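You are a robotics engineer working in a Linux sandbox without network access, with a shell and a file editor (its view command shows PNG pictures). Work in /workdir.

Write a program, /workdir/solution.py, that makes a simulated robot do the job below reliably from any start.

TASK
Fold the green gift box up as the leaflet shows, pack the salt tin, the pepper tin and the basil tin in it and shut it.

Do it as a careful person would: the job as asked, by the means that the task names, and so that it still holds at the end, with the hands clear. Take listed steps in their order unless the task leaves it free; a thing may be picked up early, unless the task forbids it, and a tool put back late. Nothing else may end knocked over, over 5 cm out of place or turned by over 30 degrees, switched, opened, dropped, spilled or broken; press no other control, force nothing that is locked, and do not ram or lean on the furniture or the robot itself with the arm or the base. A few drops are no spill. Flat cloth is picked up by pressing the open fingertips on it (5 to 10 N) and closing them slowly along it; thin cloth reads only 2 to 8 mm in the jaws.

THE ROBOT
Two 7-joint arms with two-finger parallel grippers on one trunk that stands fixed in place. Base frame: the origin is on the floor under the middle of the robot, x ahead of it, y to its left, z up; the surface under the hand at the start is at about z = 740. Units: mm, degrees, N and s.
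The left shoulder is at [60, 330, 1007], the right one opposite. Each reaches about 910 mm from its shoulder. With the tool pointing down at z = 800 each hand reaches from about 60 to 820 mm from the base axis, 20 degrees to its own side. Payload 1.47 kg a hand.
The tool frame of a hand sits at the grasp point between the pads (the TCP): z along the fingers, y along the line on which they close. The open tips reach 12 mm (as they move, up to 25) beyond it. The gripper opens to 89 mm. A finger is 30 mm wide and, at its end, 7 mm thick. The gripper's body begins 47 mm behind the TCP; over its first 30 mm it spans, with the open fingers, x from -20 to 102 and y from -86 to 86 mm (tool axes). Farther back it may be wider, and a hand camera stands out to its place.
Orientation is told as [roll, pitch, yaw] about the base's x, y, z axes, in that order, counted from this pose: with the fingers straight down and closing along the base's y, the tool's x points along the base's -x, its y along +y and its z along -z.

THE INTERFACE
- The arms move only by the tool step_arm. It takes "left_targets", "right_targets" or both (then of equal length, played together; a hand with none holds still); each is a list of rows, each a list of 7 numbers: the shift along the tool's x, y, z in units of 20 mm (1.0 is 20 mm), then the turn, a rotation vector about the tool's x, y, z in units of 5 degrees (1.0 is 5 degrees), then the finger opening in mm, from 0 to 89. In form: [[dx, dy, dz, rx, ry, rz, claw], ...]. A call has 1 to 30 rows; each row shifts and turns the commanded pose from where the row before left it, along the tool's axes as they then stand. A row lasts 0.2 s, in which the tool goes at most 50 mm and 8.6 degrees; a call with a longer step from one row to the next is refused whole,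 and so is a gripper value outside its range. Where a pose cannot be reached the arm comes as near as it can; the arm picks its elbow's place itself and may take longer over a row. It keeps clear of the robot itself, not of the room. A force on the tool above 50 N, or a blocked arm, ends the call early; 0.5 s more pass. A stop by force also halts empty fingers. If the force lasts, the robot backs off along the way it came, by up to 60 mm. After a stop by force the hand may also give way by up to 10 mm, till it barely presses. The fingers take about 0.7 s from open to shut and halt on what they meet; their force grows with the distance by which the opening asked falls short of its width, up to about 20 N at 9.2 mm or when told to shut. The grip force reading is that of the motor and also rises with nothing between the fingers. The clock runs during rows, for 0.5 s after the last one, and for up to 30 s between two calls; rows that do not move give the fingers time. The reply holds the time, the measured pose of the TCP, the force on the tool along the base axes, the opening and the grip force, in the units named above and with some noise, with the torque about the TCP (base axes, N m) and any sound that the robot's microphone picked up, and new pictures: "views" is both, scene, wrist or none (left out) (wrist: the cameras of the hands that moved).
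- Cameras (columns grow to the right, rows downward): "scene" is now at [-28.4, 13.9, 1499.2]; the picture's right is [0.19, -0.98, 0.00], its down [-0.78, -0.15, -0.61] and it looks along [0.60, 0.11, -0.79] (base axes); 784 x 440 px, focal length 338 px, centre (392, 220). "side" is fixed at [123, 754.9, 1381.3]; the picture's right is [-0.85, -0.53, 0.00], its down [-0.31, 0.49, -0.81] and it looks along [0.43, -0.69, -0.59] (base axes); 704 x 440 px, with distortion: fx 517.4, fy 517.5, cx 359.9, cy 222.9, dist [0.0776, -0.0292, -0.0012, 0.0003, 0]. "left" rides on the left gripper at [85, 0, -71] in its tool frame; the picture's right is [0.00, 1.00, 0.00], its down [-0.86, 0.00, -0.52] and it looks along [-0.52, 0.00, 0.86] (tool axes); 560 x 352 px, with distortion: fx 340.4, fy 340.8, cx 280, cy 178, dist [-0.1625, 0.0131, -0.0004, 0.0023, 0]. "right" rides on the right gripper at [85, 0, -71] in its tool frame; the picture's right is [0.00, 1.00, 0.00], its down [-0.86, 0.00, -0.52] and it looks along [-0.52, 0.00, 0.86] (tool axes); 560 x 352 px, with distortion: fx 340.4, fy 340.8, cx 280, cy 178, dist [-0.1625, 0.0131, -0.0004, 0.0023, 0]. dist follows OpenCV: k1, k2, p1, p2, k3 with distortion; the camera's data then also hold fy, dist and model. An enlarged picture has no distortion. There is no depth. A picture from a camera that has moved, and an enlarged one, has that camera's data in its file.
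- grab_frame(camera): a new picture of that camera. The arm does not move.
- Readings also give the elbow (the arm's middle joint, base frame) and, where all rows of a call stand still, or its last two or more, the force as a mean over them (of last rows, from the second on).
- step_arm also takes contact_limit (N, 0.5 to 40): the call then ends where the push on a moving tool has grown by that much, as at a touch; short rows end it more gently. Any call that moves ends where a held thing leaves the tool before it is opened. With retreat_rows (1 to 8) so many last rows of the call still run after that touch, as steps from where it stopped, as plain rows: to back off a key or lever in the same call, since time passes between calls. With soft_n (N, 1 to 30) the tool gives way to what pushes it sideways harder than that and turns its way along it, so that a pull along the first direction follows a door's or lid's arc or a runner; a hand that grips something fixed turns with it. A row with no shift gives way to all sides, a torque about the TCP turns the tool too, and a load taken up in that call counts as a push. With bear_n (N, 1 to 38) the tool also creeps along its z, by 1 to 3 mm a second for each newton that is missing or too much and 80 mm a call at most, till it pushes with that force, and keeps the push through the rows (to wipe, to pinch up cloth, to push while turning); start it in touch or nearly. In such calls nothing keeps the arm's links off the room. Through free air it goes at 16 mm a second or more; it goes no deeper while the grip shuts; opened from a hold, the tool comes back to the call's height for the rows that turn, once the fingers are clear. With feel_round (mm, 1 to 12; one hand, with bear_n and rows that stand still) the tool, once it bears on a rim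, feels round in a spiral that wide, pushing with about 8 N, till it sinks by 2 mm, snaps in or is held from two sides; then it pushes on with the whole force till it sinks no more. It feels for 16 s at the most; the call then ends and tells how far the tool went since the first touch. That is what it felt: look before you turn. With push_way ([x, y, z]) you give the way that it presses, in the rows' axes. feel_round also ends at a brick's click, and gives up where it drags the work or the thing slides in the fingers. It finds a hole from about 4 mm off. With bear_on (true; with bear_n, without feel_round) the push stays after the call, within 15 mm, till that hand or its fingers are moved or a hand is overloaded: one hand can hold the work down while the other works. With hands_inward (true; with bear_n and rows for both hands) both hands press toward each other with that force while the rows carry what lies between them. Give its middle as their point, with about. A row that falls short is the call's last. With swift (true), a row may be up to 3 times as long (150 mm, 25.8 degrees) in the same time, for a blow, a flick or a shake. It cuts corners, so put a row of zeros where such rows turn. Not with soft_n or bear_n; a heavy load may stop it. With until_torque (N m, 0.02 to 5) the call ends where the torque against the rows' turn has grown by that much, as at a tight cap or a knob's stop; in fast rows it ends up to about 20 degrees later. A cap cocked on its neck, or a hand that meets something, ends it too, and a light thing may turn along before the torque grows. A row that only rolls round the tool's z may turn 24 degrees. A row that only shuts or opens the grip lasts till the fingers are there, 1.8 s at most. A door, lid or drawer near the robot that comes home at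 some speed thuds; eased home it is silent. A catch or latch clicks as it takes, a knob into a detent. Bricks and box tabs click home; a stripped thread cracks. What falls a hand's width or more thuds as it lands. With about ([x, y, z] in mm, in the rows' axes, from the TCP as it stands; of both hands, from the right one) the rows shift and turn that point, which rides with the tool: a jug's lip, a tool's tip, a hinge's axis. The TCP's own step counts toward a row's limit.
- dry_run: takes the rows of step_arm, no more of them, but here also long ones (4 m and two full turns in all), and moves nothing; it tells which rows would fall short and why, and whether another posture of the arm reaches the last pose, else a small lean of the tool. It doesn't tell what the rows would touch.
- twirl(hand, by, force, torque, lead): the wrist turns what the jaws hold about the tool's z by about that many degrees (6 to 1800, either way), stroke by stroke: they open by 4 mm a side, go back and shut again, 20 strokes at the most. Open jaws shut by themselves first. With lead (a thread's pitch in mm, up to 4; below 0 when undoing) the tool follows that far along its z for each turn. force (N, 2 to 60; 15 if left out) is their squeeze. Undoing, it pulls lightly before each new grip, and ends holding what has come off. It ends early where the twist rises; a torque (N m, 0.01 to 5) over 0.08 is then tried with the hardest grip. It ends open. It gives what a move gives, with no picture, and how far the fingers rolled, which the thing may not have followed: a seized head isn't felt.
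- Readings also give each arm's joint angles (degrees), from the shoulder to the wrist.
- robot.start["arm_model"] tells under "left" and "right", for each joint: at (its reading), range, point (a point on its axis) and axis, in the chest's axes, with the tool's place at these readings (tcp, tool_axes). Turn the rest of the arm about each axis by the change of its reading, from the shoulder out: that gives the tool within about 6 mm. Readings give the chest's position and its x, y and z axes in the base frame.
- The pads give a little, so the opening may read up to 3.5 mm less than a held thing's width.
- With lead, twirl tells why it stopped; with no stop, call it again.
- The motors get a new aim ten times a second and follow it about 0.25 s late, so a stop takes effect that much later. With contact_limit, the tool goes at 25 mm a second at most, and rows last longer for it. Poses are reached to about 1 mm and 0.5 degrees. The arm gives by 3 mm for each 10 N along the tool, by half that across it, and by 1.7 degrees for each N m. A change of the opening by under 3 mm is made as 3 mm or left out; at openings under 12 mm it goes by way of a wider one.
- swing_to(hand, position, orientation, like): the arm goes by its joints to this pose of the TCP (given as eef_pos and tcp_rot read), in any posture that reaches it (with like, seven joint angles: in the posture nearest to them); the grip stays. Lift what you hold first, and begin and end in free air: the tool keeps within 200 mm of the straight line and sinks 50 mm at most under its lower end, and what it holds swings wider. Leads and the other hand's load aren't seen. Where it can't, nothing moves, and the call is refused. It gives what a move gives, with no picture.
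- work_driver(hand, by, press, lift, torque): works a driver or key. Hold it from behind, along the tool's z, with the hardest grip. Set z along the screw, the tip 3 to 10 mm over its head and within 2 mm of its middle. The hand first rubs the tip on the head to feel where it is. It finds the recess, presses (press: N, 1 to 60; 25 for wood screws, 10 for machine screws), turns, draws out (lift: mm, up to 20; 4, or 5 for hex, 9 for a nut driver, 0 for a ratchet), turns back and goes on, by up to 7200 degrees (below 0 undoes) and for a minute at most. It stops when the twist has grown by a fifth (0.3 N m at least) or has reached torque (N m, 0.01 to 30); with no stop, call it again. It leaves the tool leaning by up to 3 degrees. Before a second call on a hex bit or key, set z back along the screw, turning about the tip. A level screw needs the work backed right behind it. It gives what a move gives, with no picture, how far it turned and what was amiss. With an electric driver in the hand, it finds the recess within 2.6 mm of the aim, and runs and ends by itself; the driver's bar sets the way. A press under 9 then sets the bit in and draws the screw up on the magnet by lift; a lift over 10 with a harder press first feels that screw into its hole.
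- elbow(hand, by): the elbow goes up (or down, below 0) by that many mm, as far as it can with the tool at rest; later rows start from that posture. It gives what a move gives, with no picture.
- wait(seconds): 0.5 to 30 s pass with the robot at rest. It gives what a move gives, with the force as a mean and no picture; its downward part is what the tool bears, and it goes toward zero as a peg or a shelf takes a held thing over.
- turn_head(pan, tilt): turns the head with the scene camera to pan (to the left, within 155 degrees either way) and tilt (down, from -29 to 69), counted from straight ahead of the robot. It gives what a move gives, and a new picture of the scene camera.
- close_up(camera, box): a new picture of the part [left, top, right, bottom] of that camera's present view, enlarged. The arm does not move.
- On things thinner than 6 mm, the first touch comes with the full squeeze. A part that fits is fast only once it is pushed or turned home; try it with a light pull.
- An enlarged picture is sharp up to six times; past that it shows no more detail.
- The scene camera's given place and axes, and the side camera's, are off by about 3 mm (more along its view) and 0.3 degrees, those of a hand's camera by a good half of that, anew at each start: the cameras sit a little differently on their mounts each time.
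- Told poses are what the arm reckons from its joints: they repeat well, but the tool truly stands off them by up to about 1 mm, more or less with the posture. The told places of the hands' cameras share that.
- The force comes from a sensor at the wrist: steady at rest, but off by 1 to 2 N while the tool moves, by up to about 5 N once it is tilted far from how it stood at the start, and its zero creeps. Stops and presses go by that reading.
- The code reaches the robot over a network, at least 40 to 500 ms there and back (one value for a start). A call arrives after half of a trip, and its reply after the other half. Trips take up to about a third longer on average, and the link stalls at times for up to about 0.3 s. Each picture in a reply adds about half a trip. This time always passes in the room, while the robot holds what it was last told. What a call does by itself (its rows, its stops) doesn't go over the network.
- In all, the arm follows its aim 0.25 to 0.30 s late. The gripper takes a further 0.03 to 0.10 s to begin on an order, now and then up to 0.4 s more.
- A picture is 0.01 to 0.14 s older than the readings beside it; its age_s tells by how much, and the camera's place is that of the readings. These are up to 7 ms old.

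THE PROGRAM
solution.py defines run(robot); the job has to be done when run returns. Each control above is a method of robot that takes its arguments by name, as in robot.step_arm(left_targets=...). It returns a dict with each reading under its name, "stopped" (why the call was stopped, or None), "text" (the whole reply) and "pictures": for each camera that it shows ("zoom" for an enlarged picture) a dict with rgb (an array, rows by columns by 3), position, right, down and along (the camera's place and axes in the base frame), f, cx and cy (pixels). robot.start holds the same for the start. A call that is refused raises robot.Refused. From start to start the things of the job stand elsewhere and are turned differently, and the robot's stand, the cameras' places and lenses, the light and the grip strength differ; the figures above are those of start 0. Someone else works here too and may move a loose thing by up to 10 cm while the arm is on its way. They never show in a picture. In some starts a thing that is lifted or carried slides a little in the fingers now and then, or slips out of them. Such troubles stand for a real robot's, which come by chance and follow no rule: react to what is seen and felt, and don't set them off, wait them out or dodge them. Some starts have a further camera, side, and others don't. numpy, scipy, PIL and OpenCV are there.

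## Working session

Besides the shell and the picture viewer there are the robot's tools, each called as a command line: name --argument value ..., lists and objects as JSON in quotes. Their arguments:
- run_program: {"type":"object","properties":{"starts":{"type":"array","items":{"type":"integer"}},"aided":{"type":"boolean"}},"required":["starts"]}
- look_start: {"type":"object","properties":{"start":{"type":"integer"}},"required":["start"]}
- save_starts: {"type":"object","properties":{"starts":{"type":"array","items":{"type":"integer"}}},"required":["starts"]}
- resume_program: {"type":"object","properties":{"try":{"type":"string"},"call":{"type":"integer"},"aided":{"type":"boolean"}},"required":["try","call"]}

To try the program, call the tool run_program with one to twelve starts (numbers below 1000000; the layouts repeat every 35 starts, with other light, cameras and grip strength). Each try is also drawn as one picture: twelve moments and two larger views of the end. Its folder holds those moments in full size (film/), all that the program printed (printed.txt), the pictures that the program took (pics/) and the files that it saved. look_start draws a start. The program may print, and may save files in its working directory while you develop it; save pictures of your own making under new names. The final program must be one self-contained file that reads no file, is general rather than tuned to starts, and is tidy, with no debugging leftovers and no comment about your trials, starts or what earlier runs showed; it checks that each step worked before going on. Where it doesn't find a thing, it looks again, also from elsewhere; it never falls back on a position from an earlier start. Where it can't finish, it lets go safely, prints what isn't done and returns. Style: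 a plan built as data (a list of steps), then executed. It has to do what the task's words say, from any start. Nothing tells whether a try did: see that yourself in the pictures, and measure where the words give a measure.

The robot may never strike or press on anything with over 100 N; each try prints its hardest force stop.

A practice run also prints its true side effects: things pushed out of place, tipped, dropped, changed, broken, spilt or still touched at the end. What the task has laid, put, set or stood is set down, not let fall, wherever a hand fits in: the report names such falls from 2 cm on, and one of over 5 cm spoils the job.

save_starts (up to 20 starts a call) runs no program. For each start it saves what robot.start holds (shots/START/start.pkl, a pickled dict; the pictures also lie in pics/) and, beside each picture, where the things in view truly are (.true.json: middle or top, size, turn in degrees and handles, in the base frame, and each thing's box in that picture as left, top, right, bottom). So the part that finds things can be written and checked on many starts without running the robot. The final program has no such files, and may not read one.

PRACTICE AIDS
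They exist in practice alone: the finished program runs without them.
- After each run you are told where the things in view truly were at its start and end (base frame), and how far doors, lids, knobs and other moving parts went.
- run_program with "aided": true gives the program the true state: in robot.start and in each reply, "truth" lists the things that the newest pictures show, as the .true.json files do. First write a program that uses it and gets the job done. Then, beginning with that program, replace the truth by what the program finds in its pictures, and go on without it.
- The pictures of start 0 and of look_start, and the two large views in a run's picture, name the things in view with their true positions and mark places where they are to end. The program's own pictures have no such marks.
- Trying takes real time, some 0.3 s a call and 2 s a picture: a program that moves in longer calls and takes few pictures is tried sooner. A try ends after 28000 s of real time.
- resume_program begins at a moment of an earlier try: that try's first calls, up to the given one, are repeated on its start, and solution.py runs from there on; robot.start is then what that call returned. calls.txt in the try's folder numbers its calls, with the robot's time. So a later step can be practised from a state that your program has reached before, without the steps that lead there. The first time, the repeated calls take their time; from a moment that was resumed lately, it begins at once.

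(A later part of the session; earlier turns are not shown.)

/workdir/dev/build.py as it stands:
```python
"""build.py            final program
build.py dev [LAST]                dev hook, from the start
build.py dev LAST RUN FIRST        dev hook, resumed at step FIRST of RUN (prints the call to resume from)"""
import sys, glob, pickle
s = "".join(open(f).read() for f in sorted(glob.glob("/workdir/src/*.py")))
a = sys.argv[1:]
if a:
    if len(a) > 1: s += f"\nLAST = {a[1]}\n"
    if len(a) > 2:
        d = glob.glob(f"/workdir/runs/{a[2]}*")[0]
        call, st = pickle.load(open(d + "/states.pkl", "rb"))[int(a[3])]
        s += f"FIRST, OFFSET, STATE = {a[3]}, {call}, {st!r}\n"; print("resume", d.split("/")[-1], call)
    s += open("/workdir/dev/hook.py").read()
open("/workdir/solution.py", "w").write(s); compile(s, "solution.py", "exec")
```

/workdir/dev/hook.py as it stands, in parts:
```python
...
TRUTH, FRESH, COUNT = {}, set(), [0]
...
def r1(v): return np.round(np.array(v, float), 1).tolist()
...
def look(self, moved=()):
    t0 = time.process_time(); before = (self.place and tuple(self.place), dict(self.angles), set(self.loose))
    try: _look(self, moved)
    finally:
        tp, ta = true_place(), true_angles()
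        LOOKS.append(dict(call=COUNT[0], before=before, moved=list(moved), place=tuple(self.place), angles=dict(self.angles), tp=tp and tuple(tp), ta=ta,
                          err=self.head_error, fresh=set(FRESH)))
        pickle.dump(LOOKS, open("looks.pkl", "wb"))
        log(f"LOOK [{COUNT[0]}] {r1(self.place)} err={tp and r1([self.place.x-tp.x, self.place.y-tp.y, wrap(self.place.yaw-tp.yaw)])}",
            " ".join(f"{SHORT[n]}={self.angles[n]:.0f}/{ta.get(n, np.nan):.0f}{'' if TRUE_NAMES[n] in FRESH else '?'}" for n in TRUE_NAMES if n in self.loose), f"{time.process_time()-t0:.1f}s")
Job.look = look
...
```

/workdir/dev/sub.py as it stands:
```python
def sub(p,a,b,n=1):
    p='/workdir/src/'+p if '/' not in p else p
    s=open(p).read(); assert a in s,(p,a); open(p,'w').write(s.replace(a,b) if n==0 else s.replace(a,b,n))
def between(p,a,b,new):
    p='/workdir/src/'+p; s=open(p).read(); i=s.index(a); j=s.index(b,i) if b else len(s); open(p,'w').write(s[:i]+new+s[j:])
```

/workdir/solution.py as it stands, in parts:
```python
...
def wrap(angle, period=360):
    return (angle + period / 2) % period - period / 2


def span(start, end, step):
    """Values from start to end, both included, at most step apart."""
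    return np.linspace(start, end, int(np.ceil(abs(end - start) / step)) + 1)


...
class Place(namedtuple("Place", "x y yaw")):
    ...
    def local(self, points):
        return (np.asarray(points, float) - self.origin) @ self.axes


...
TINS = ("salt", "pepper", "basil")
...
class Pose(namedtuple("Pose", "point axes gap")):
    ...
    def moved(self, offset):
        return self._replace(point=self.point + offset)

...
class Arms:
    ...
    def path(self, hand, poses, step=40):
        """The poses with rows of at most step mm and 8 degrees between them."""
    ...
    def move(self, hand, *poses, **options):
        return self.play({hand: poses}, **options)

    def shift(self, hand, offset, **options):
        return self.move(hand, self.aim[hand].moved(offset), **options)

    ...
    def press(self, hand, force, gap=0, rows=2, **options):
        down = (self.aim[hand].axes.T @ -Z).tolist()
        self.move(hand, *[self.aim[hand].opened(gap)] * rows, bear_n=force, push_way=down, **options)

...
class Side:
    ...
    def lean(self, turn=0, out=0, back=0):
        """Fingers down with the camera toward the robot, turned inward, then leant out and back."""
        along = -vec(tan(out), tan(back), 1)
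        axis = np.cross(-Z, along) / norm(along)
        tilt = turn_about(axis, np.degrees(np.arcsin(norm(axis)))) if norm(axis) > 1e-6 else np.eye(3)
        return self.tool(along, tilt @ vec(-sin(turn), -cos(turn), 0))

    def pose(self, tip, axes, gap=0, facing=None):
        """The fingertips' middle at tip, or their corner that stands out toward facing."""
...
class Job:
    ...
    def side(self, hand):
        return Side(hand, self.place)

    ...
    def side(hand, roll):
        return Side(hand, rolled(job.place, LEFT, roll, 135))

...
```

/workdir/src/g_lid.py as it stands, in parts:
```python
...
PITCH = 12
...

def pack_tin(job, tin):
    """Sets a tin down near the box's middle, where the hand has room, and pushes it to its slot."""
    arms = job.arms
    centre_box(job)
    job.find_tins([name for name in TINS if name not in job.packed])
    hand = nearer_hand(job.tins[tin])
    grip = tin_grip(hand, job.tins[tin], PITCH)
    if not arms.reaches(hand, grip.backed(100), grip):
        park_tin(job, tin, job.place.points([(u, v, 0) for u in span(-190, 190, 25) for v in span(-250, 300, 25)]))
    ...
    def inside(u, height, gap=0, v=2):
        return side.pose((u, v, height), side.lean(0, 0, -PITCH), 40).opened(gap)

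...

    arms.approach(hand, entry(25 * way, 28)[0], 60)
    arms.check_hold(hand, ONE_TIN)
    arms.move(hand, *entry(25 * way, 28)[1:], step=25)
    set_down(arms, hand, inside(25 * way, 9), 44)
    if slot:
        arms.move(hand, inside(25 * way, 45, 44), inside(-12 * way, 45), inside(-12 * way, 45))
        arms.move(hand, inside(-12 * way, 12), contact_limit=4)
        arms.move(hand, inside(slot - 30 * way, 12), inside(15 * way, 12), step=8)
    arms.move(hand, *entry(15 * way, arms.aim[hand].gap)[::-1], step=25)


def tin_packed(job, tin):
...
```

```bash
cd /workdir; ls -l --time-style=full-iso runs/074_start0 | awk '{print $7,$9}'; ls -l --time-style=full-iso runs/074_start0/pics | awk '{print $7,$9}' | grep png | sed -n '1p;5p;20p;40p;$p'; nproc; uptime; ps aux --sort=-%cpu | head -4 | cut -c1-150; awk '/^STEP 18/{f=1} /^STEP 19/{f=0} f' runs/074_start0/trace.txt | sed -E 's/ q=\[[^]]*\]//g; s/\|.*@/@/' | cut -c1-140 | sed -n '12,30p'
```

```text
 
00:00:00.000000000 calls.txt
19:08:39.135031507 film
00:00:00.000000000 film.png
19:07:57.781746938 looks.pkl
19:07:56.969112417 pics
19:07:57.781746938 printed.txt
18:32:21.831225909 solution.py
19:06:01.403446808 states.pkl
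19:07:57.781746938 trace.txt
00:00:00.000000000 000_left.png
00:00:00.000000000 007_scene.png
00:00:00.000000000 059_left.png
00:00:00.000000000 414_zoom.png
00:00:00.000000000 517_zoom.png
2
 19:13:06 up 17:22,  0 users,  load average: 0.00, 0.00, 0.00
USER       PID %CPU %MEM    VSZ   RSS TTY      STAT START   TIME COMMAND
root         1  0.3  0.3  65892 13420 ?        S<Ll 01:50   3:22 /process_api --firecracker-init --addr 0.0.0.0:2024 --max-ws-buffer-size 32768 --bloc
root        15  0.0  0.0      0     0 ?        I    01:50   0:08 [rcu_preempt]
  [427] t=909.8 take/slide_on R p=[677, -264, 769] F=[1, 1, 0] g=60.1  @491,22,1
  [428] t=911.6 slide_on/grip R p=[677, -264, 769] F=[1, 1, 0] g=40.0  @491,22,1
  [429] t=912.9 slide_on/wait L p=[440, 340, 1021] F=[0, 0, 0] g=0.0 R p=[677, -264, 769] F=[1, 1, 0] g=40.0  @491,22,1
  [430] t=914.4 pack_tin/pick_tin R p=[677, -265, 805] F=[1, 2, 0] g=40.0  @491,22,1
  [431] t=918.4 pack_tin/approach R p=[464, -189, 853] F=[1, 1, 0] g=40.0  @491,22,1
  [432] t=921.5 pack_tin R p=[484, 22, 817] F=[1, 1, 0] g=40.0  @491,22,1
  [433] t=922.7 pack_tin/set_down R p=[487, 21, 793] F=[1, 1, 0] g=40.0  @491,22,1
  [434] t=924.6 pack_tin/set_down R p=[488, 22, 776] F=[1, 1, 1] g=40.0 stopped in row 1 (right hand): the force on the tool changed @491,22
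  [435] t=926.2 set_down/grip R p=[488, 21, 776] F=[1, 1, 0] g=43.9  @491,22,1
  [436] t=927.5 pack_tin/set_down R p=[487, 21, 801] F=[1, 1, 0] g=43.9  @491,22,1
  [437] t=930.7 pack_tin R p=[464, -190, 852] F=[1, 0, 0] g=43.9  @491,22,1
  [438] t=932.5 rest/lift R p=[465, -190, 1020] F=[1, 1, 0] g=43.9  @491,22,1
  [439] t=934.7 rest R p=[441, -341, 1019] F=[1, 1, 0] g=43.9  @491,22,1
  [440] t=935.7 rest R p=[440, -340, 1020] F=[1, 1, 0] g=43.9  @491,22,1
  [441] close_up
LOOK [441] [490.8, 20.9, 0.6] err=[-0.1, -1.1, -0.4] LID=-12/-15? tu=59/62 lw=89/89 rw=91/90 0.4s
  [442] close_up
```

View /workdir/runs/074_start0/film.png

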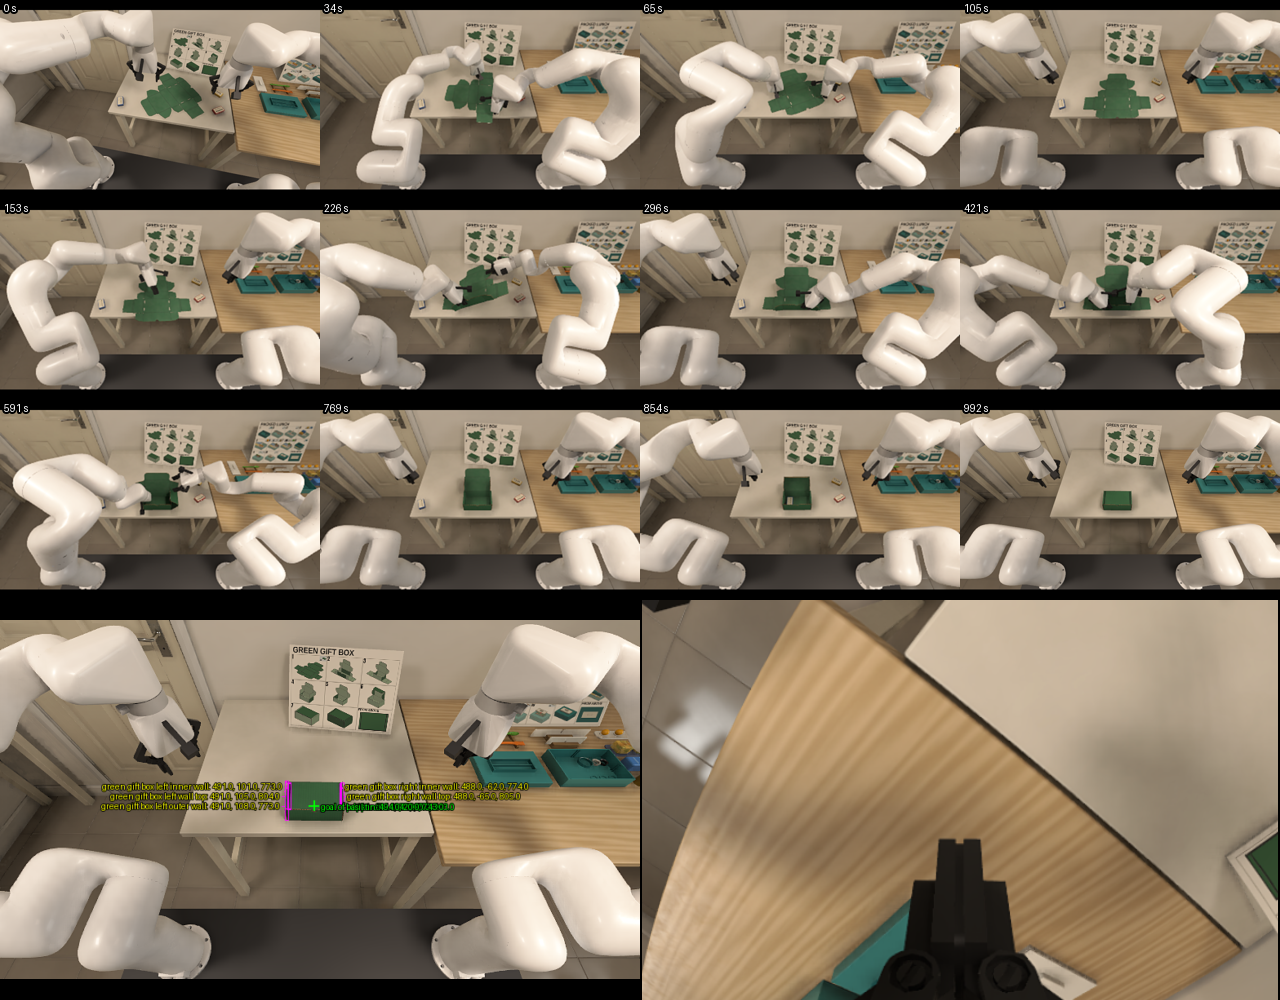

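```bash
cd /workdir; for d in runs/069* runs/071* runs/065* runs/060* runs/058*; do echo $d $(stat -c %y $d/solution.py | cut -c12-19) $(stat -c %y $d/trace.txt | cut -c12-19) $(tail -1 $d/calls.txt); done; python3 - <<'E'
import sys; sys.path.insert(0,'dev')
from sub import *
sub('g_lid.py','''        arms.move(hand, inside(slot - 30 * way, 12), inside(15 * way, 12), step=8)
''','''        arms.move(hand, inside(slot - 30 * way, 12), inside(15 * way, 12), step=8)
    else:
        gather_tins(arms, hand, side)
''')
sub('g_lid.py','''def pack_tin(job, tin):''','''def gather_tins(arms, hand, side):
    """Draws the outer tins toward the middle one by their tops, out of the way of the wings."""
    def over(height, gap):
        return side.pose((0, 8, height), side.lean(0, 0, -PITCH), gap)

    arms.move(hand, over(45, 44), over(45, 82), over(45, 82), over(32, 82))
    if arms.move(hand, over(19, 82), contact_limit=3):
        offset = arms.aim[hand].point - over(0, 82).point
        arms.press(hand, 6, 82)
        arms.move(hand, *[over(0, gap).moved(offset) for gap in span(82, 58, 3.5)], bear_n=6)
    arms.shift(hand, Z * 25, step=12)


def pack_tin(job, tin):''')
sub('/workdir/dev/hook.py','''f"{time.process_time()-t0:.1f}s")''','''f"{time.process_time()-t0:.1f}s",
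            *([r1(tp.local(TRUTH[t + " tin"]["centre"])[:2]) + [round(wrap(TRUTH[t + " tin"]["yaw"] - tp.yaw, 180))] for t in TINS] if "tuck" in self.loose else []))''')
E
python3 dev/build.py dev 19 074_start0 18
```

```text
runs/069_start10 16:21:46 17:01:53 663 1316.2 s close_up
runs/069_start14 16:21:47 16:47:26 449 875.2 s close_up
runs/071_start10 17:46:29 18:17:36 459 947.2 s close_up
runs/065_start10 14:36:17 14:42:14 146 262.7 s close_up
runs/065_start5 14:36:16 14:44:19 189 373.6 s close_up
runs/060_start2 06:24:58 06:25:44 36 27.3 s close_up
runs/058_start2 05:59:17 337 746.9 s close_up
resume 074_start0 418
stat: cannot statx 'runs/058_start2/trace.txt': No such file or directory
```

```bash
cd /workdir; python3 - <<'E'
import sys; sys.path.insert(0,'dev')
from sub import *
between('g_lid.py','def gather_tins','def pack_tin','''def gather_tins(arms, hand, side):
    """Draws the outer tins toward the middle one by their tops, out of the way of the wings."""
    def over(height, gap):
        return side.pose((0, 5, height), side.lean(0, 0, -PITCH), gap)

    arms.move(hand, over(35, 44), over(35, 78), over(35, 78))
    if arms.move(hand, over(18, 78), contact_limit=3):
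        arms.press(hand, 6, 78)
        offset = arms.aim[hand].point - over(0, 78).point
        arms.move(hand, *[over(0, gap).moved(offset) for gap in span(78, 54, 3.5)], bear_n=6)
    arms.shift(hand, Z * 25, step=12)


''')
E
python3 dev/build.py dev
```

```text
(no output)
```

run_program --starts '[3,13,15,17,36,39,42,51]' --aided true

```text
start 3: the program ran to its end; ended at 943 s after 507 calls; force stops 1, the hardest at 50 N; side effects: none; picture: runs/075_start3/film.png
truly, at the start (base frame, mm): green gift box middle [604.0, 56.0, 741.0], turned 167.0 degrees; salt tin middle [568.0, 242.0, 749.0], turned 45.0 degrees; green gift box inside top [603.0, 52.0, 743.0], turned 167.0 degrees; pepper tin middle [529.0, -367.0, 749.0], turned -86.0 degrees; basil tin middle [745.0, -308.0, 749.0], turned 163.0 degrees; green gift box right inner wall middle [419.0, 97.0, 741.0], turned to 0.0 degrees (shut 90.0, open 0.0); green gift box right wall top middle [453.0, 90.0, 741.0], turned to -0.0 degrees (shut 90.0, open 0.0); green gift box right front ear middle [516.0, 162.0, 741.0], turned to -0.0 degrees (shut 90.0, open 0.0); green gift box right outer wall middle [487.0, 82.0, 741.0], turned to -0.0 degrees (shut 90.0, open 0.0); green gift box right lid wing middle [469.0, -88.0, 741.0], turned to 0.0 degrees (shut 90.0, open 0.0); green gift box tuck flap middle [548.0, -188.0, 741.0], turned to -0.0 degrees (shut 90.0, open 0.0); green gift box right back ear middle [479.0, -2.0, 741.0], turned to 0.0 degrees (shut 90.0, open 0.0); green gift box front wall middle [623.0, 139.0, 741.0], turned to 0.0 degrees (shut 90.0, open 0.0); green gift box lid middle [566.0, -110.0, 741.0], turned to -0.0 degrees (shut 90.0, open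 0.0); green gift box back wall middle [585.0, -28.0, 741.0], turned to -0.0 degrees (shut 90.0, open 0.0); green gift box left lid wing middle [664.0, -132.0, 741.0], turned to 0.0 degrees (shut 90.0, open 0.0)
truly, at the end (base frame, mm): green gift box middle [482.0, -28.0, 741.0], turned -92.0 degrees; salt tin middle [484.0, 13.0, 752.0], turned -1.0 degrees; green gift box inside top [486.0, -28.0, 743.0], turned -92.0 degrees; pepper tin middle [483.0, -70.0, 752.0], turned -1.0 degrees; basil tin middle [483.0, -29.0, 752.0], turned 179.0 degrees; green gift box right wall top middle [479.0, -113.0, 804.0], turned to 92.2 degrees (shut 90.0, open 0.0); green gift box right outer wall middle [479.0, -116.0, 773.0], turned to 89.6 degrees (shut 90.0, open 0.0); green gift box right front ear middle [449.0, -112.0, 772.0], turned to 89.5 degrees (shut 90.0, open 0.0); green gift box right lid wing middle [481.0, -105.0, 779.0], turned to 89.0 degrees (shut 90.0, open 0.0); green gift box right inner wall middle [479.0, -109.0, 773.0], turned to 87.1 degrees (shut 90.0, open 0.0); green gift box right back ear middle [509.0, -114.0, 771.0], turned to 89.5 degrees (shut 90.0, open 0.0); green gift box left wall top middle [485.0, 57.0, 804.0], turned to 93.0 degrees (shut 90.0, open 0.0); green gift box left outer wall middle [485.0, 61.0, 773.0], turned to 89.6 degrees (shut 90.0, open 0.0); green gift box left front ear middle [454.0, 58.0, 772.0], turned to 89.5 degrees (shut 90.0, open 0.0); green gift box left lid wing middle [486.0, 49.0, 779.0], turned to 90.3 degrees (shut 90.0, open 0.0); green gift box left inner wall middle [484.0, 53.0, 773.0], turned to 86.3 degrees (shut 90.0, open 0.0)
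truly, parts that move: green gift box right inner wall turns from 90 (shut) to 0 (open) degrees: 0 at the start, 0 to 114.3 on the way, 87.1 at the end; green gift box right wall top turns from 90 (shut) to 0 (open) degrees: -0 at the start, -0 to 93.3 on the way, 92.2 at the end; green gift box right front ear turns from 90 (shut) to 0 (open) degrees: -0 at the start, -33.2 to 147.3 on the way, 89.5 at the end; green gift box right outer wall turns from 90 (shut) to 0 (open) degrees: -0 at the start, -0 to 90.4 on the way, 89.6 at the end; green gift box right lid wing turns from 90 (shut) to 0 (open) degrees: 0 at the start, -7.7 to 149.4 on the way, 89 at the end; green gift box tuck flap turns from 90 (shut) to 0 (open) degrees: -0 at the start, -3.5 to 115.5 on the way, 88.1 at the end; green gift box right back ear turns from 90 (shut) to 0 (open) degrees: 0 at the start, -4.8 to 153.3 on the way, 89.5 at the end; green gift box front wall turns from 90 (shut) to 0 (open) degrees: 0 at the start, 0 to 148.3 on the way, 89.3 at the end
Trouble in 'pull the blank to the edge': stopped in row 1 (left hand): the force on the tool passed its limit at 50 N (the readings are from after the stop); the commanded pose is now the measured one
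Trouble in 'pack the salt tin': the left hand has no proper hold
ok 507

start 13: the program ran to its end; ended at 953 s after 473 calls; force stops 0; side effects: none; picture: runs/075_start13/film.png
truly, at the start (base frame, mm): green gift box middle [541.0, -7.0, 741.0], turned -86.0 degrees; salt tin middle [442.0, 332.0, 749.0], turned -103.0 degrees; green gift box inside top [545.0, -7.0, 743.0], turned -86.0 degrees; pepper tin middle [388.0, -139.0, 749.0], turned -172.0 degrees; basil tin middle [446.0, -287.0, 749.0], turned -50.0 degrees; green gift box right inner wall middle [552.0, -196.0, 741.0], turned to 0.0 degrees (shut 90.0, open 0.0); green gift box right wall top middle [550.0, -161.0, 741.0], turned to 0.0 degrees (shut 90.0, open 0.0); green gift box right front ear middle [463.0, -121.0, 741.0], turned to -0.0 degrees (shut 90.0, open 0.0); green gift box right outer wall middle [548.0, -127.0, 741.0], turned to -0.0 degrees (shut 90.0, open 0.0); green gift box left front ear middle [450.0, 97.0, 741.0], turned to -0.0 degrees (shut 90.0, open 0.0); green gift box right back ear middle [631.0, -110.0, 741.0], turned to 0.0 degrees (shut 90.0, open 0.0); green gift box left inner wall middle [529.0, 182.0, 741.0], turned to 0.0 degrees (shut 90.0, open 0.0); green gift box left wall top middle [531.0, 148.0, 741.0], turned to 0.0 degrees (shut 90.0, open 0.0); green gift box left outer wall middle [533.0, 113.0, 741.0], turned to -0.0 degrees (shut 90.0, open 0.0); green gift box front wall middle [456.0, -12.0, 741.0], turned to 0.0 degrees (shut 90.0, open 0.0); green gift box left back ear middle [618.0, 107.0, 741.0], turned to 0.0 degrees (shut 90.0, open 0.0)
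truly, at the end (base frame, mm): green gift box middle [479.0, 24.0, 741.0], turned -91.0 degrees; salt tin middle [488.0, 69.0, 752.0], turned 174.0 degrees; green gift box inside top [483.0, 24.0, 743.0], turned -91.0 degrees; pepper tin middle [483.0, -18.0, 752.0], turned -179.0 degrees; basil tin middle [484.0, 25.0, 752.0], turned -2.0 degrees; green gift box left wall top middle [481.0, 109.0, 805.0], turned to 87.9 degrees (shut 90.0, open 0.0); green gift box left outer wall middle [481.0, 112.0, 773.0], turned to 89.6 degrees (shut 90.0, open 0.0); green gift box left front ear middle [450.0, 109.0, 772.0], turned to 89.5 degrees (shut 90.0, open 0.0); green gift box left lid wing middle [481.0, 100.0, 780.0], turned to 90.8 degrees (shut 90.0, open 0.0); green gift box left inner wall middle [481.0, 105.0, 774.0], turned to 91.4 degrees (shut 90.0, open 0.0); green gift box left back ear middle [511.0, 108.0, 771.0], turned to 89.5 degrees (shut 90.0, open 0.0); green gift box right wall top middle [477.0, -62.0, 804.0], turned to 92.8 degrees (shut 90.0, open 0.0); green gift box right outer wall middle [477.0, -65.0, 773.0], turned to 89.6 degrees (shut 90.0, open 0.0); green gift box right front ear middle [447.0, -61.0, 772.0], turned to 89.5 degrees (shut 90.0, open 0.0); green gift box right lid wing middle [478.0, -54.0, 780.0], turned to 89.1 degrees (shut 90.0, open 0.0); green gift box right inner wall middle [477.0, -58.0, 773.0], turned to 86.6 degrees (shut 90.0, open 0.0)
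truly, parts that move: green gift box right inner wall turns from 90 (shut) to 0 (open) degrees: 0 at the start, 0 to 116.4 on the way, 86.6 at the end; green gift box right wall top turns from 90 (shut) to 0 (open) degrees: 0 at the start, 0 to 93.8 on the way, 92.8 at the end; green gift box right front ear turns from 90 (shut) to 0 (open) degrees: -0 at the start, -27.9 to 146.6 on the way, 89.5 at the end; green gift box right outer wall turns from 90 (shut) to 0 (open) degrees: -0 at the start, -0 to 90.4 on the way, 89.6 at the end; green gift box left front ear turns from 90 (shut) to 0 (open) degrees: -0 at the start, -27.9 to 144.6 on the way, 89.5 at the end; green gift box right back ear turns from 90 (shut) to 0 (open) degrees: 0 at the start, -3.3 to 152.8 on the way, 89.5 at the end; green gift box left inner wall turns from 90 (shut) to 0 (open) degrees: 0 at the start, 0 to 115.3 on the way, 91.4 at the end; green gift box left wall top turns from 90 (shut) to 0 (open) degrees: 0 at the start, 0 to 91.3 on the way, 87.9 at the end
ok 473

start 15: the program ran to its end; ended at 972 s after 510 calls; force stops 0; side effects: none; picture: runs/075_start15/film.png
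truly, at the start (base frame, mm): green gift box middle [545.0, 0.0, 741.0], turned 145.0 degrees; salt tin middle [592.0, 256.0, 749.0], turned -141.0 degrees; green gift box inside top [543.0, -4.0, 743.0], turned 145.0 degrees; pepper tin middle [495.0, -321.0, 749.0], turned 110.0 degrees; basil tin middle [671.0, -231.0, 749.0], turned 122.0 degrees; green gift box right wall top middle [418.0, 88.0, 741.0], turned to -0.0 degrees (shut 90.0, open 0.0); green gift box right outer wall middle [446.0, 68.0, 741.0], turned to -0.0 degrees (shut 90.0, open 0.0); green gift box right front ear middle [504.0, 131.0, 741.0], turned to -0.0 degrees (shut 90.0, open 0.0); green gift box right inner wall middle [390.0, 108.0, 741.0], turned to -0.0 degrees (shut 90.0, open 0.0); green gift box right back ear middle [408.0, -7.0, 741.0], turned to 0.0 degrees (shut 90.0, open 0.0); green gift box front wall middle [594.0, 69.0, 741.0], turned to 0.0 degrees (shut 90.0, open 0.0); green gift box back wall middle [496.0, -71.0, 741.0], turned to -0.0 degrees (shut 90.0, open 0.0); green gift box tuck flap middle [402.0, -205.0, 741.0], turned to -0.0 degrees (shut 90.0, open 0.0); green gift box lid middle [448.0, -140.0, 741.0], turned to -0.0 degrees (shut 90.0, open 0.0); green gift box right lid wing middle [366.0, -82.0, 741.0], turned to 0.0 degrees (shut 90.0, open 0.0); green gift box left lid wing middle [530.0, -197.0, 741.0], turned to 0.0 degrees (shut 90.0, open 0.0)
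truly, at the end (base frame, mm): green gift box middle [475.0, -26.0, 741.0], turned -91.0 degrees; salt tin middle [479.0, 18.0, 752.0], turned 178.0 degrees; green gift box inside top [479.0, -26.0, 743.0], turned -91.0 degrees; pepper tin middle [481.0, -68.0, 752.0], turned -179.0 degrees; basil tin middle [477.0, -25.0, 752.0], turned -180.0 degrees; green gift box right wall top middle [474.0, -111.0, 805.0], turned to 90.0 degrees (shut 90.0, open 0.0); green gift box right outer wall middle [474.0, -115.0, 773.0], turned to 89.6 degrees (shut 90.0, open 0.0); green gift box right front ear middle [443.0, -111.0, 772.0], turned to 89.5 degrees (shut 90.0, open 0.0); green gift box right lid wing middle [475.0, -103.0, 779.0], turned to 89.1 degrees (shut 90.0, open 0.0); green gift box right inner wall middle [474.0, -107.0, 774.0], turned to 89.4 degrees (shut 90.0, open 0.0); green gift box right back ear middle [503.0, -111.0, 771.0], turned to 89.5 degrees (shut 90.0, open 0.0); green gift box left wall top middle [476.0, 59.0, 805.0], turned to 90.0 degrees (shut 90.0, open 0.0); green gift box left outer wall middle [476.0, 63.0, 773.0], turned to 89.6 degrees (shut 90.0, open 0.0); green gift box left front ear middle [445.0, 59.0, 772.0], turned to 89.5 degrees (shut 90.0, open 0.0); green gift box left lid wing middle [477.0, 51.0, 779.0], turned to 89.0 degrees (shut 90.0, open 0.0); green gift box left inner wall middle [476.0, 55.0, 774.0], turned to 89.3 degrees (shut 90.0, open 0.0)
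truly, parts that move: green gift box right wall top turns from 90 (shut) to 0 (open) degrees: -0 at the start, -0 to 91.1 on the way, 90 at the end; green gift box right outer wall turns from 90 (shut) to 0 (open) degrees: -0 at the start, -0 to 90.4 on the way, 89.6 at the end; green gift box right front ear turns from 90 (shut) to 0 (open) degrees: -0 at the start, -39.1 to 145 on the way, 89.5 at the end; green gift box right inner wall turns from 90 (shut) to 0 (open) degrees: -0 at the start, -0 to 116 on the way, 89.4 at the end; green gift box right back ear turns from 90 (shut) to 0 (open) degrees: 0 at the start, -3.5 to 153.4 on the way, 89.5 at the end; green gift box front wall turns from 90 (shut) to 0 (open) degrees: 0 at the start, 0 to 149.7 on the way, 89.3 at the end; green gift box back wall turns from 90 (shut) to 0 (open) degrees: -0 at the start, -0 to 137 on the way, 91 at the end; green gift box tuck flap turns from 90 (shut) to 0 (open) degrees: -0 at the start, -4.1 to 113.1 on the way, 88.5 at the end
Trouble in 'check the head camera against the hands'': swing_to was refused: it found no way there; nothing moved
ok 510

start 17: the program ran to its end; ended at 970 s after 463 calls; force stops 1, the hardest at 50 N; side effects: none; picture: runs/075_start17/film.png
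truly, at the start (base frame, mm): green gift box middle [495.0, 134.0, 741.0], turned -106.0 degrees; salt tin middle [329.0, 372.0, 749.0], turned -136.0 degrees; green gift box inside top [499.0, 133.0, 743.0], turned -106.0 degrees; pepper tin middle [633.0, -155.0, 749.0], turned -141.0 degrees; basil tin middle [359.0, -103.0, 749.0], turned 96.0 degrees; green gift box right inner wall middle [443.0, -48.0, 741.0], turned to 0.0 degrees (shut 90.0, open 0.0); green gift box right wall top middle [452.0, -15.0, 741.0], turned to 0.0 degrees (shut 90.0, open 0.0); green gift box right outer wall middle [462.0, 19.0, 741.0], turned to -0.0 degrees (shut 90.0, open 0.0); green gift box right front ear middle [384.0, 53.0, 741.0], turned to -0.0 degrees (shut 90.0, open 0.0); green gift box right back ear middle [546.0, 6.0, 741.0], turned to 0.0 degrees (shut 90.0, open 0.0); green gift box front wall middle [413.0, 158.0, 741.0], turned to 0.0 degrees (shut 90.0, open 0.0); green gift box right lid wing middle [630.0, -9.0, 741.0], turned to 0.0 degrees (shut 90.0, open 0.0); green gift box back wall middle [578.0, 110.0, 741.0], turned to -0.0 degrees (shut 90.0, open 0.0); green gift box lid middle [658.0, 87.0, 741.0], turned to -0.0 degrees (shut 90.0, open 0.0); green gift box left front ear middle [445.0, 262.0, 741.0], turned to -0.0 degrees (shut 90.0, open 0.0)
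truly, at the end (base frame, mm): green gift box middle [478.0, 59.0, 741.0], turned -87.0 degrees; salt tin middle [329.0, 372.0, 749.0], turned -136.0 degrees; green gift box inside top [482.0, 59.0, 743.0], turned -87.0 degrees; pepper tin middle [633.0, -155.0, 749.0], turned -141.0 degrees; basil tin middle [361.0, -232.0, 749.0], turned 180.0 degrees; green gift box left lid wing middle [519.0, 138.0, 861.0], turned to 90.2 degrees (shut 90.0, open 0.0); green gift box left wall top middle [474.0, 144.0, 804.0], turned to 92.9 degrees (shut 90.0, open 0.0); green gift box left outer wall middle [473.0, 147.0, 773.0], turned to 89.6 degrees (shut 90.0, open 0.0); green gift box tuck flap middle [566.0, 63.0, 933.0], turned to 0.0 degrees (shut 90.0, open 0.0); green gift box left front ear middle [443.0, 142.0, 772.0], turned to 89.5 degrees (shut 90.0, open 0.0); green gift box left inner wall middle [474.0, 140.0, 773.0], turned to 86.5 degrees (shut 90.0, open 0.0); green gift box left back ear middle [504.0, 145.0, 772.0], turned to 89.5 degrees (shut 90.0, open 0.0); green gift box lid middle [545.0, 62.0, 855.0], turned to -14.9 degrees (shut 90.0, open 0.0); green gift box right lid wing middle [527.0, -16.0, 861.0], turned to 88.9 degrees (shut 90.0, open 0.0); green gift box front wall middle [424.0, 56.0, 773.0], turned to 89.5 degrees (shut 90.0, open 0.0); green gift box right wall top middle [482.0, -26.0, 805.0], turned to 90.1 degrees (shut 90.0, open 0.0)
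truly, parts that move: green gift box right inner wall turns from 90 (shut) to 0 (open) degrees: 0 at the start, 0 to 117.6 on the way, 89.2 at the end; green gift box right wall top turns from 90 (shut) to 0 (open) degrees: 0 at the start, 0 to 91.3 on the way, 90.1 at the end; green gift box right outer wall turns from 90 (shut) to 0 (open) degrees: -0 at the start, -0 to 90.4 on the way, 89.6 at the end; green gift box right front ear turns from 90 (shut) to 0 (open) degrees: -0 at the start, -44.9 to 146.1 on the way, 89.5 at the end; green gift box right back ear turns from 90 (shut) to 0 (open) degrees: 0 at the start, -4.2 to 150.1 on the way, 89.5 at the end; green gift box front wall turns from 90 (shut) to 0 (open) degrees: 0 at the start, 0 to 151.1 on the way, 89.5 at the end; green gift box right lid wing turns from 90 (shut) to 0 (open) degrees: 0 at the start, -6.7 to 150.1 on the way, 88.9 at the end; green gift box back wall turns from 90 (shut) to 0 (open) degrees: -0 at the start, -0 to 137.6 on the way, 89.9 at the end
Trouble in 'pull the blank to the edge': stopped in row 1 (left hand): the force on the tool passed its limit at 50 N (the readings are from after the stop); the commanded pose is now the measured one
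Trouble in 'fold the tuck flap': a pose is out of reach
Trouble in 'fold the tuck flap': a pose is out of reach
Trouble in 'fold the tuck flap': a pose is out of reach
Trouble in 'fold the tuck flap': a pose is out of reach
Not done: 15 fold the tuck flap

start 36: the program ran to its end; ended at 1058 s after 454 calls; force stops 0; side effects: none; picture: runs/075_start36/film.png
truly, at the start (base frame, mm): green gift box middle [528.0, 142.0, 741.0], turned -97.0 degrees; salt tin middle [709.0, 336.0, 749.0], turned -150.0 degrees; green gift box inside top [532.0, 141.0, 743.0], turned -97.0 degrees; pepper tin middle [610.0, -196.0, 749.0], turned -70.0 degrees; basil tin middle [698.0, -133.0, 749.0], turned 118.0 degrees; green gift box left front ear middle [459.0, 260.0, 741.0], turned to -0.0 degrees (shut 90.0, open 0.0); green gift box front wall middle [444.0, 153.0, 741.0], turned to 0.0 degrees (shut 90.0, open 0.0); green gift box left outer wall middle [543.0, 261.0, 741.0], turned to -0.0 degrees (shut 90.0, open 0.0); green gift box left wall top middle [548.0, 295.0, 741.0], turned to 0.0 degrees (shut 90.0, open 0.0); green gift box left inner wall middle [552.0, 329.0, 741.0], turned to 0.0 degrees (shut 90.0, open 0.0); green gift box right front ear middle [431.0, 45.0, 741.0], turned to -0.0 degrees (shut 90.0, open 0.0); green gift box left back ear middle [625.0, 239.0, 741.0], turned to 0.0 degrees (shut 90.0, open 0.0); green gift box back wall middle [613.0, 131.0, 741.0], turned to -0.0 degrees (shut 90.0, open 0.0); green gift box right outer wall middle [513.0, 23.0, 741.0], turned to -0.0 degrees (shut 90.0, open 0.0); lunch box lid middle [647.0, -630.0, 759.0], turned -90.0 degrees; green gift box right wall top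 middle [508.0, -12.0, 741.0], turned to 0.0 degrees (shut 90.0, open 0.0)
truly, at the end (base frame, mm): green gift box middle [474.0, 50.0, 741.0], turned -90.0 degrees; salt tin middle [479.0, 96.0, 752.0], turned -179.0 degrees; green gift box inside top [478.0, 50.0, 743.0], turned -90.0 degrees; pepper tin middle [484.0, 11.0, 752.0], turned 4.0 degrees; basil tin middle [480.0, 52.0, 752.0], turned -177.0 degrees; green gift box left wall top middle [473.0, 135.0, 804.0], turned to 92.9 degrees (shut 90.0, open 0.0); green gift box left outer wall middle [473.0, 139.0, 773.0], turned to 89.6 degrees (shut 90.0, open 0.0); green gift box left front ear middle [443.0, 135.0, 772.0], turned to 89.5 degrees (shut 90.0, open 0.0); green gift box left lid wing middle [474.0, 127.0, 780.0], turned to 89.5 degrees (shut 90.0, open 0.0); green gift box left inner wall middle [473.0, 131.0, 773.0], turned to 86.5 degrees (shut 90.0, open 0.0); green gift box left back ear middle [503.0, 135.0, 771.0], turned to 89.5 degrees (shut 90.0, open 0.0); green gift box lid middle [474.0, 50.0, 803.0], turned to 90.6 degrees (shut 90.0, open 0.0); green gift box right wall top middle [474.0, -35.0, 805.0], turned to 90.4 degrees (shut 90.0, open 0.0); green gift box tuck flap middle [422.0, 50.0, 774.0], turned to 89.1 degrees (shut 90.0, open 0.0); green gift box front wall middle [419.0, 50.0, 773.0], turned to 89.3 degrees (shut 90.0, open 0.0); green gift box back wall middle [527.0, 50.0, 773.0], turned to 90.9 degrees (shut 90.0, open 0.0)
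truly, parts that move: green gift box left front ear turns from 90 (shut) to 0 (open) degrees: -0 at the start, -24.4 to 146 on the way, 89.5 at the end; green gift box front wall turns from 90 (shut) to 0 (open) degrees: 0 at the start, 0 to 145.3 on the way, 89.3 at the end; green gift box left outer wall turns from 90 (shut) to 0 (open) degrees: -0 at the start, -0 to 90.4 on the way, 89.6 at the end; green gift box left wall top turns from 90 (shut) to 0 (open) degrees: 0 at the start, 0 to 94 on the way, 92.9 at the end; green gift box left inner wall turns from 90 (shut) to 0 (open) degrees: 0 at the start, 0 to 112.3 on the way, 86.5 at the end; green gift box right front ear turns from 90 (shut) to 0 (open) degrees: -0 at the start, -24.4 to 145.7 on the way, 89.5 at the end; green gift box left back ear turns from 90 (shut) to 0 (open) degrees: 0 at the start, -1.3 to 149.8 on the way, 89.5 at the end; green gift box back wall turns from 90 (shut) to 0 (open) degrees: -0 at the start, -0 to 136.5 on the way, 90.9 at the end
ok 454

start 39: the program ran to its end; ended at 1087 s after 488 calls; force stops 0; side effects: none; picture: runs/075_start39/film.png
truly, at the start (base frame, mm): green gift box middle [516.0, 43.0, 741.0], turned -33.0 degrees; salt tin middle [458.0, 357.0, 749.0], turned 99.0 degrees; green gift box inside top [518.0, 46.0, 743.0], turned -33.0 degrees; pepper tin middle [570.0, -216.0, 749.0], turned 127.0 degrees; basil tin middle [444.0, -220.0, 749.0], turned -122.0 degrees; green gift box left back ear middle [471.0, 173.0, 741.0], turned to 0.0 degrees (shut 90.0, open 0.0); green gift box left inner wall middle [358.0, 146.0, 741.0], turned to 0.0 degrees (shut 90.0, open 0.0); green gift box left wall top middle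 [386.0, 128.0, 741.0], turned to -0.0 degrees (shut 90.0, open 0.0); green gift box left outer wall middle [415.0, 108.0, 741.0], turned to -0.0 degrees (shut 90.0, open 0.0); green gift box left lid wing middle [525.0, 240.0, 741.0], turned to 0.0 degrees (shut 90.0, open 0.0); green gift box front wall middle [469.0, -28.0, 741.0], turned to 0.0 degrees (shut 90.0, open 0.0); green gift box back wall middle [563.0, 115.0, 741.0], turned to -0.0 degrees (shut 90.0, open 0.0); green gift box left front ear middle [379.0, 32.0, 741.0], turned to -0.0 degrees (shut 90.0, open 0.0); green gift box right front ear middle [561.0, -87.0, 741.0], turned to -0.0 degrees (shut 90.0, open 0.0); green gift box lid middle [609.0, 185.0, 741.0], turned to -0.0 degrees (shut 90.0, open 0.0); green gift box tuck flap middle [652.0, 252.0, 741.0], turned to -0.0 degrees (shut 90.0, open 0.0)
truly, at the end (base frame, mm): green gift box middle [483.0, 47.0, 741.0], turned -89.0 degrees; salt tin middle [488.0, 89.0, 752.0], turned -1.0 degrees; green gift box inside top [487.0, 47.0, 743.0], turned -89.0 degrees; pepper tin middle [487.0, 5.0, 752.0], turned -179.0 degrees; basil tin middle [484.0, 47.0, 752.0], turned 1.0 degrees; green gift box left wall top middle [482.0, 133.0, 804.0], turned to 90.5 degrees (shut 90.0, open 0.0); green gift box left outer wall middle [482.0, 136.0, 773.0], turned to 89.6 degrees (shut 90.0, open 0.0); green gift box left front ear middle [451.0, 132.0, 772.0], turned to 89.5 degrees (shut 90.0, open 0.0); green gift box left lid wing middle [483.0, 125.0, 779.0], turned to 89.0 degrees (shut 90.0, open 0.0); green gift box left inner wall middle [482.0, 129.0, 773.0], turned to 88.8 degrees (shut 90.0, open 0.0); green gift box left back ear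 middle [511.0, 133.0, 771.0], turned to 89.5 degrees (shut 90.0, open 0.0); green gift box lid middle [483.0, 47.0, 802.0], turned to 91.3 degrees (shut 90.0, open 0.0); green gift box right wall top middle [484.0, -38.0, 805.0], turned to 90.1 degrees (shut 90.0, open 0.0); green gift box front wall middle [428.0, 47.0, 773.0], turned to 89.3 degrees (shut 90.0, open 0.0); green gift box tuck flap middle [431.0, 47.0, 772.0], turned to 88.3 degrees (shut 90.0, open 0.0); green gift box right outer wall middle [484.0, -41.0, 773.0], turned to 89.6 degrees (shut 90.0, open 0.0)
truly, parts that move: green gift box left back ear turns from 90 (shut) to 0 (open) degrees: 0 at the start, -1.3 to 148.7 on the way, 89.5 at the end; green gift box left inner wall turns from 90 (shut) to 0 (open) degrees: 0 at the start, 0 to 110.6 on the way, 88.8 at the end; green gift box left wall top turns from 90 (shut) to 0 (open) degrees: -0 at the start, -0 to 91.7 on the way, 90.5 at the end; green gift box left outer wall turns from 90 (shut) to 0 (open) degrees: -0 at the start, -0 to 90.4 on the way, 89.6 at the end; green gift box left lid wing turns from 90 (shut) to 0 (open) degrees: 0 at the start, 0 to 149.5 on the way, 89 at the end; green gift box front wall turns from 90 (shut) to 0 (open) degrees: 0 at the start, 0 to 147.1 on the way, 89.3 at the end; green gift box back wall turns from 90 (shut) to 0 (open) degrees: -0 at the start, -0 to 137.2 on the way, 91 at the end; green gift box left front ear turns from 90 (shut) to 0 (open) degrees: -0 at the start, -27.9 to 148.1 on the way, 89.5 at the end
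ok 488

start 42: the program ran to its end; ended at 344 s after 187 calls; force stops 2, the hardest at 50 N; side effects: none; picture: runs/075_start42/film.png
truly, at the start (base frame, mm): green gift box middle [506.0, -75.0, 741.0], turned -106.0 degrees; salt tin middle [451.0, 314.0, 749.0], turned 22.0 degrees; green gift box inside top [509.0, -76.0, 743.0], turned -106.0 degrees; pepper tin middle [569.0, -309.0, 749.0], turned -62.0 degrees; basil tin middle [741.0, -289.0, 749.0], turned -97.0 degrees; green gift box right wall top middle [462.0, -224.0, 741.0], turned to 0.0 degrees (shut 90.0, open 0.0); green gift box right front ear middle [394.0, -156.0, 741.0], turned to -0.0 degrees (shut 90.0, open 0.0); green gift box right inner wall middle [453.0, -257.0, 741.0], turned to 0.0 degrees (shut 90.0, open 0.0); green gift box right outer wall middle [472.0, -190.0, 741.0], turned to -0.0 degrees (shut 90.0, open 0.0); green gift box right back ear middle [556.0, -203.0, 741.0], turned to 0.0 degrees (shut 90.0, open 0.0); green gift box left front ear middle [455.0, 53.0, 741.0], turned to -0.0 degrees (shut 90.0, open 0.0); green gift box front wall middle [424.0, -51.0, 741.0], turned to 0.0 degrees (shut 90.0, open 0.0); green gift box left outer wall middle [539.0, 40.0, 741.0], turned to -0.0 degrees (shut 90.0, open 0.0); green gift box back wall middle [588.0, -99.0, 741.0], turned to -0.0 degrees (shut 90.0, open 0.0); green gift box left wall top middle [549.0, 74.0, 741.0], turned to 0.0 degrees (shut 90.0, open 0.0); green gift box left inner wall middle [558.0, 107.0, 741.0], turned to 0.0 degrees (shut 90.0, open 0.0)
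truly, at the end (base frame, mm): green gift box middle [502.0, 33.0, 741.0], turned -81.0 degrees; salt tin middle [451.0, 314.0, 749.0], turned 22.0 degrees; green gift box inside top [506.0, 33.0, 743.0], turned -81.0 degrees; pepper tin middle [569.0, -309.0, 749.0], turned -62.0 degrees; basil tin middle [741.0, -289.0, 749.0], turned -97.0 degrees; green gift box left inner wall middle [471.0, 219.0, 743.0], turned to 0.4 degrees (shut 90.0, open 0.0); green gift box left wall top middle [477.0, 186.0, 742.0], turned to 0.3 degrees (shut 90.0, open 0.0); green gift box left lid wing middle [619.0, 154.0, 824.0], turned to 0.7 degrees (shut 90.0, open 0.0); green gift box left front ear middle [424.0, 130.0, 771.0], turned to -13.0 degrees (shut 90.0, open 0.0); green gift box left outer wall middle [483.0, 151.0, 742.0], turned to 0.7 degrees (shut 90.0, open 0.0); green gift box left back ear middle [559.0, 152.0, 762.0], turned to 1.2 degrees (shut 90.0, open 0.0); green gift box right inner wall middle [533.0, -154.0, 742.0], turned to -0.4 degrees (shut 90.0, open 0.0); green gift box right front ear middle [459.0, -84.0, 771.0], turned to -12.9 degrees (shut 90.0, open 0.0); green gift box right wall top middle [527.0, -120.0, 742.0], turned to -0.1 degrees (shut 90.0, open 0.0); green gift box right outer wall middle [521.0, -86.0, 742.0], turned to 0.4 degrees (shut 90.0, open 0.0); green gift box tuck flap middle [689.0, 63.0, 883.0], turned to -1.3 degrees (shut 90.0, open 0.0)
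truly, parts that move: green gift box right wall top turns from 90 (shut) to 0 (open) degrees: 0 at the start, -0.1 to 0.6 on the way, -0.1 at the end; green gift box right front ear turns from 90 (shut) to 0 (open) degrees: -0 at the start, -27.9 to -0 on the way, -12.9 at the end; green gift box right inner wall turns from 90 (shut) to 0 (open) degrees: 0 at the start, -0.4 to 0.7 on the way, -0.4 at the end; green gift box right outer wall turns from 90 (shut) to 0 (open) degrees: -0 at the start, -0 to 2.3 on the way, 0.4 at the end; green gift box right back ear turns from 90 (shut) to 0 (open) degrees: 0 at the start, 0 to 1.1 on the way, 0.4 at the end; green gift box left front ear turns from 90 (shut) to 0 (open) degrees: -0 at the start, -27.9 to 1.3 on the way, -13 at the end; green gift box front wall turns from 90 (shut) to 0 (open) degrees: 0 at the start, 0 to 147.1 on the way, 86.2 at the end; green gift box left outer wall turns from 90 (shut) to 0 (open) degrees: -0 at the start, -0 to 12.3 on the way, 0.7 at the end
Trouble in 'fold the back wall up': stopped in row 4 (right hand): the force on the tool passed its limit at 50 N (the readings are from after the stop); the commanded pose is now the measured one
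Trouble in 'fold the back wall up': the right hand met something on its way
Trouble in 'fold the back wall up': stopped in row 4 (right hand): the force on the tool passed its limit at 50 N (the readings are from after the stop); the commanded pose is now the measured one
Trouble in 'fold the back wall up': the right hand met something on its way
Not done: 6 fold the back wall up

start 51: the program ran to its end; ended at 1050 s after 481 calls; force stops 0; side effects: none; picture: runs/075_start51/film.png
truly, at the start (base frame, mm): green gift box middle [617.0, -41.0, 741.0], turned -159.0 degrees; salt tin middle [560.0, 167.0, 749.0], turned 120.0 degrees; green gift box inside top [619.0, -45.0, 743.0], turned -159.0 degrees; pepper tin middle [641.0, -375.0, 749.0], turned 2.0 degrees; basil tin middle [465.0, -356.0, 749.0], turned -151.0 degrees; green gift box right front ear middle [486.0, -1.0, 741.0], turned to -0.0 degrees (shut 90.0, open 0.0); green gift box front wall middle [587.0, 38.0, 741.0], turned to 0.0 degrees (shut 90.0, open 0.0); green gift box right outer wall middle [505.0, -84.0, 741.0], turned to -0.0 degrees (shut 90.0, open 0.0); green gift box right wall top middle [473.0, -97.0, 741.0], turned to 0.0 degrees (shut 90.0, open 0.0); green gift box right inner wall middle [441.0, -109.0, 741.0], turned to 0.0 degrees (shut 90.0, open 0.0); green gift box left front ear middle [689.0, 76.0, 741.0], turned to -0.0 degrees (shut 90.0, open 0.0); green gift box right back ear middle [546.0, -159.0, 741.0], turned to 0.0 degrees (shut 90.0, open 0.0); green gift box left outer wall middle [730.0, 1.0, 741.0], turned to -0.0 degrees (shut 90.0, open 0.0); green gift box back wall middle [648.0, -122.0, 741.0], turned to -0.0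 degrees (shut 90.0, open 0.0); green gift box right lid wing middle [584.0, -236.0, 741.0], turned to 0.0 degrees (shut 90.0, open 0.0); green gift box left wall top middle [762.0, 14.0, 741.0], turned to 0.0 degrees (shut 90.0, open 0.0)
truly, at the end (base frame, mm): green gift box middle [484.0, -53.0, 741.0], turned -91.0 degrees; salt tin middle [486.0, -11.0, 752.0], turned -1.0 degrees; green gift box inside top [488.0, -53.0, 743.0], turned -91.0 degrees; pepper tin middle [492.0, -95.0, 752.0], turned 1.0 degrees; green gift box right wall top middle [482.0, -138.0, 805.0], turned to 89.6 degrees (shut 90.0, open 0.0); green gift box right outer wall middle [482.0, -142.0, 773.0], turned to 89.6 degrees (shut 90.0, open 0.0); green gift box right front ear middle [452.0, -137.0, 772.0], turned to 89.5 degrees (shut 90.0, open 0.0); green gift box right lid wing middle [483.0, -130.0, 781.0], turned to 89.0 degrees (shut 90.0, open 0.0); green gift box right inner wall middle [482.0, -134.0, 774.0], turned to 89.7 degrees (shut 90.0, open 0.0); green gift box right back ear middle [512.0, -139.0, 771.0], turned to 89.5 degrees (shut 90.0, open 0.0); green gift box lid middle [484.0, -53.0, 804.0], turned to 89.6 degrees (shut 90.0, open 0.0); green gift box left wall top middle [486.0, 32.0, 804.0], turned to 92.3 degrees (shut 90.0, open 0.0); green gift box tuck flap middle [432.0, -52.0, 775.0], turned to 90.0 degrees (shut 90.0, open 0.0); green gift box front wall middle [429.0, -52.0, 773.0], turned to 89.2 degrees (shut 90.0, open 0.0); green gift box back wall middle [537.0, -54.0, 773.0], turned to 91.1 degrees (shut 90.0, open 0.0); green gift box left outer wall middle [486.0, 36.0, 773.0], turned to 89.6 degrees (shut 90.0, open 0.0)
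truly, parts that move: green gift box right front ear turns from 90 (shut) to 0 (open) degrees: -0 at the start, -34.4 to 146.9 on the way, 89.5 at the end; green gift box front wall turns from 90 (shut) to 0 (open) degrees: 0 at the start, 0 to 148.5 on the way, 89.2 at the end; green gift box right outer wall turns from 90 (shut) to 0 (open) degrees: -0 at the start, -0 to 90.4 on the way, 89.6 at the end; green gift box right wall top turns from 90 (shut) to 0 (open) degrees: 0 at the start, 0 to 91.1 on the way, 89.6 at the end; green gift box right inner wall turns from 90 (shut) to 0 (open) degrees: 0 at the start, 0 to 114.2 on the way, 89.7 at the end; green gift box left front ear turns from 90 (shut) to 0 (open) degrees: -0 at the start, -34.4 to 144.8 on the way, 89.5 at the end; green gift box right back ear turns from 90 (shut) to 0 (open) degrees: 0 at the start, -3.4 to 150.5 on the way, 89.5 at the end; green gift box left outer wall turns from 90 (shut) to 0 (open) degrees: -0 at the start, -0 to 90.4 on the way, 89.6 at the end
ok 481
```

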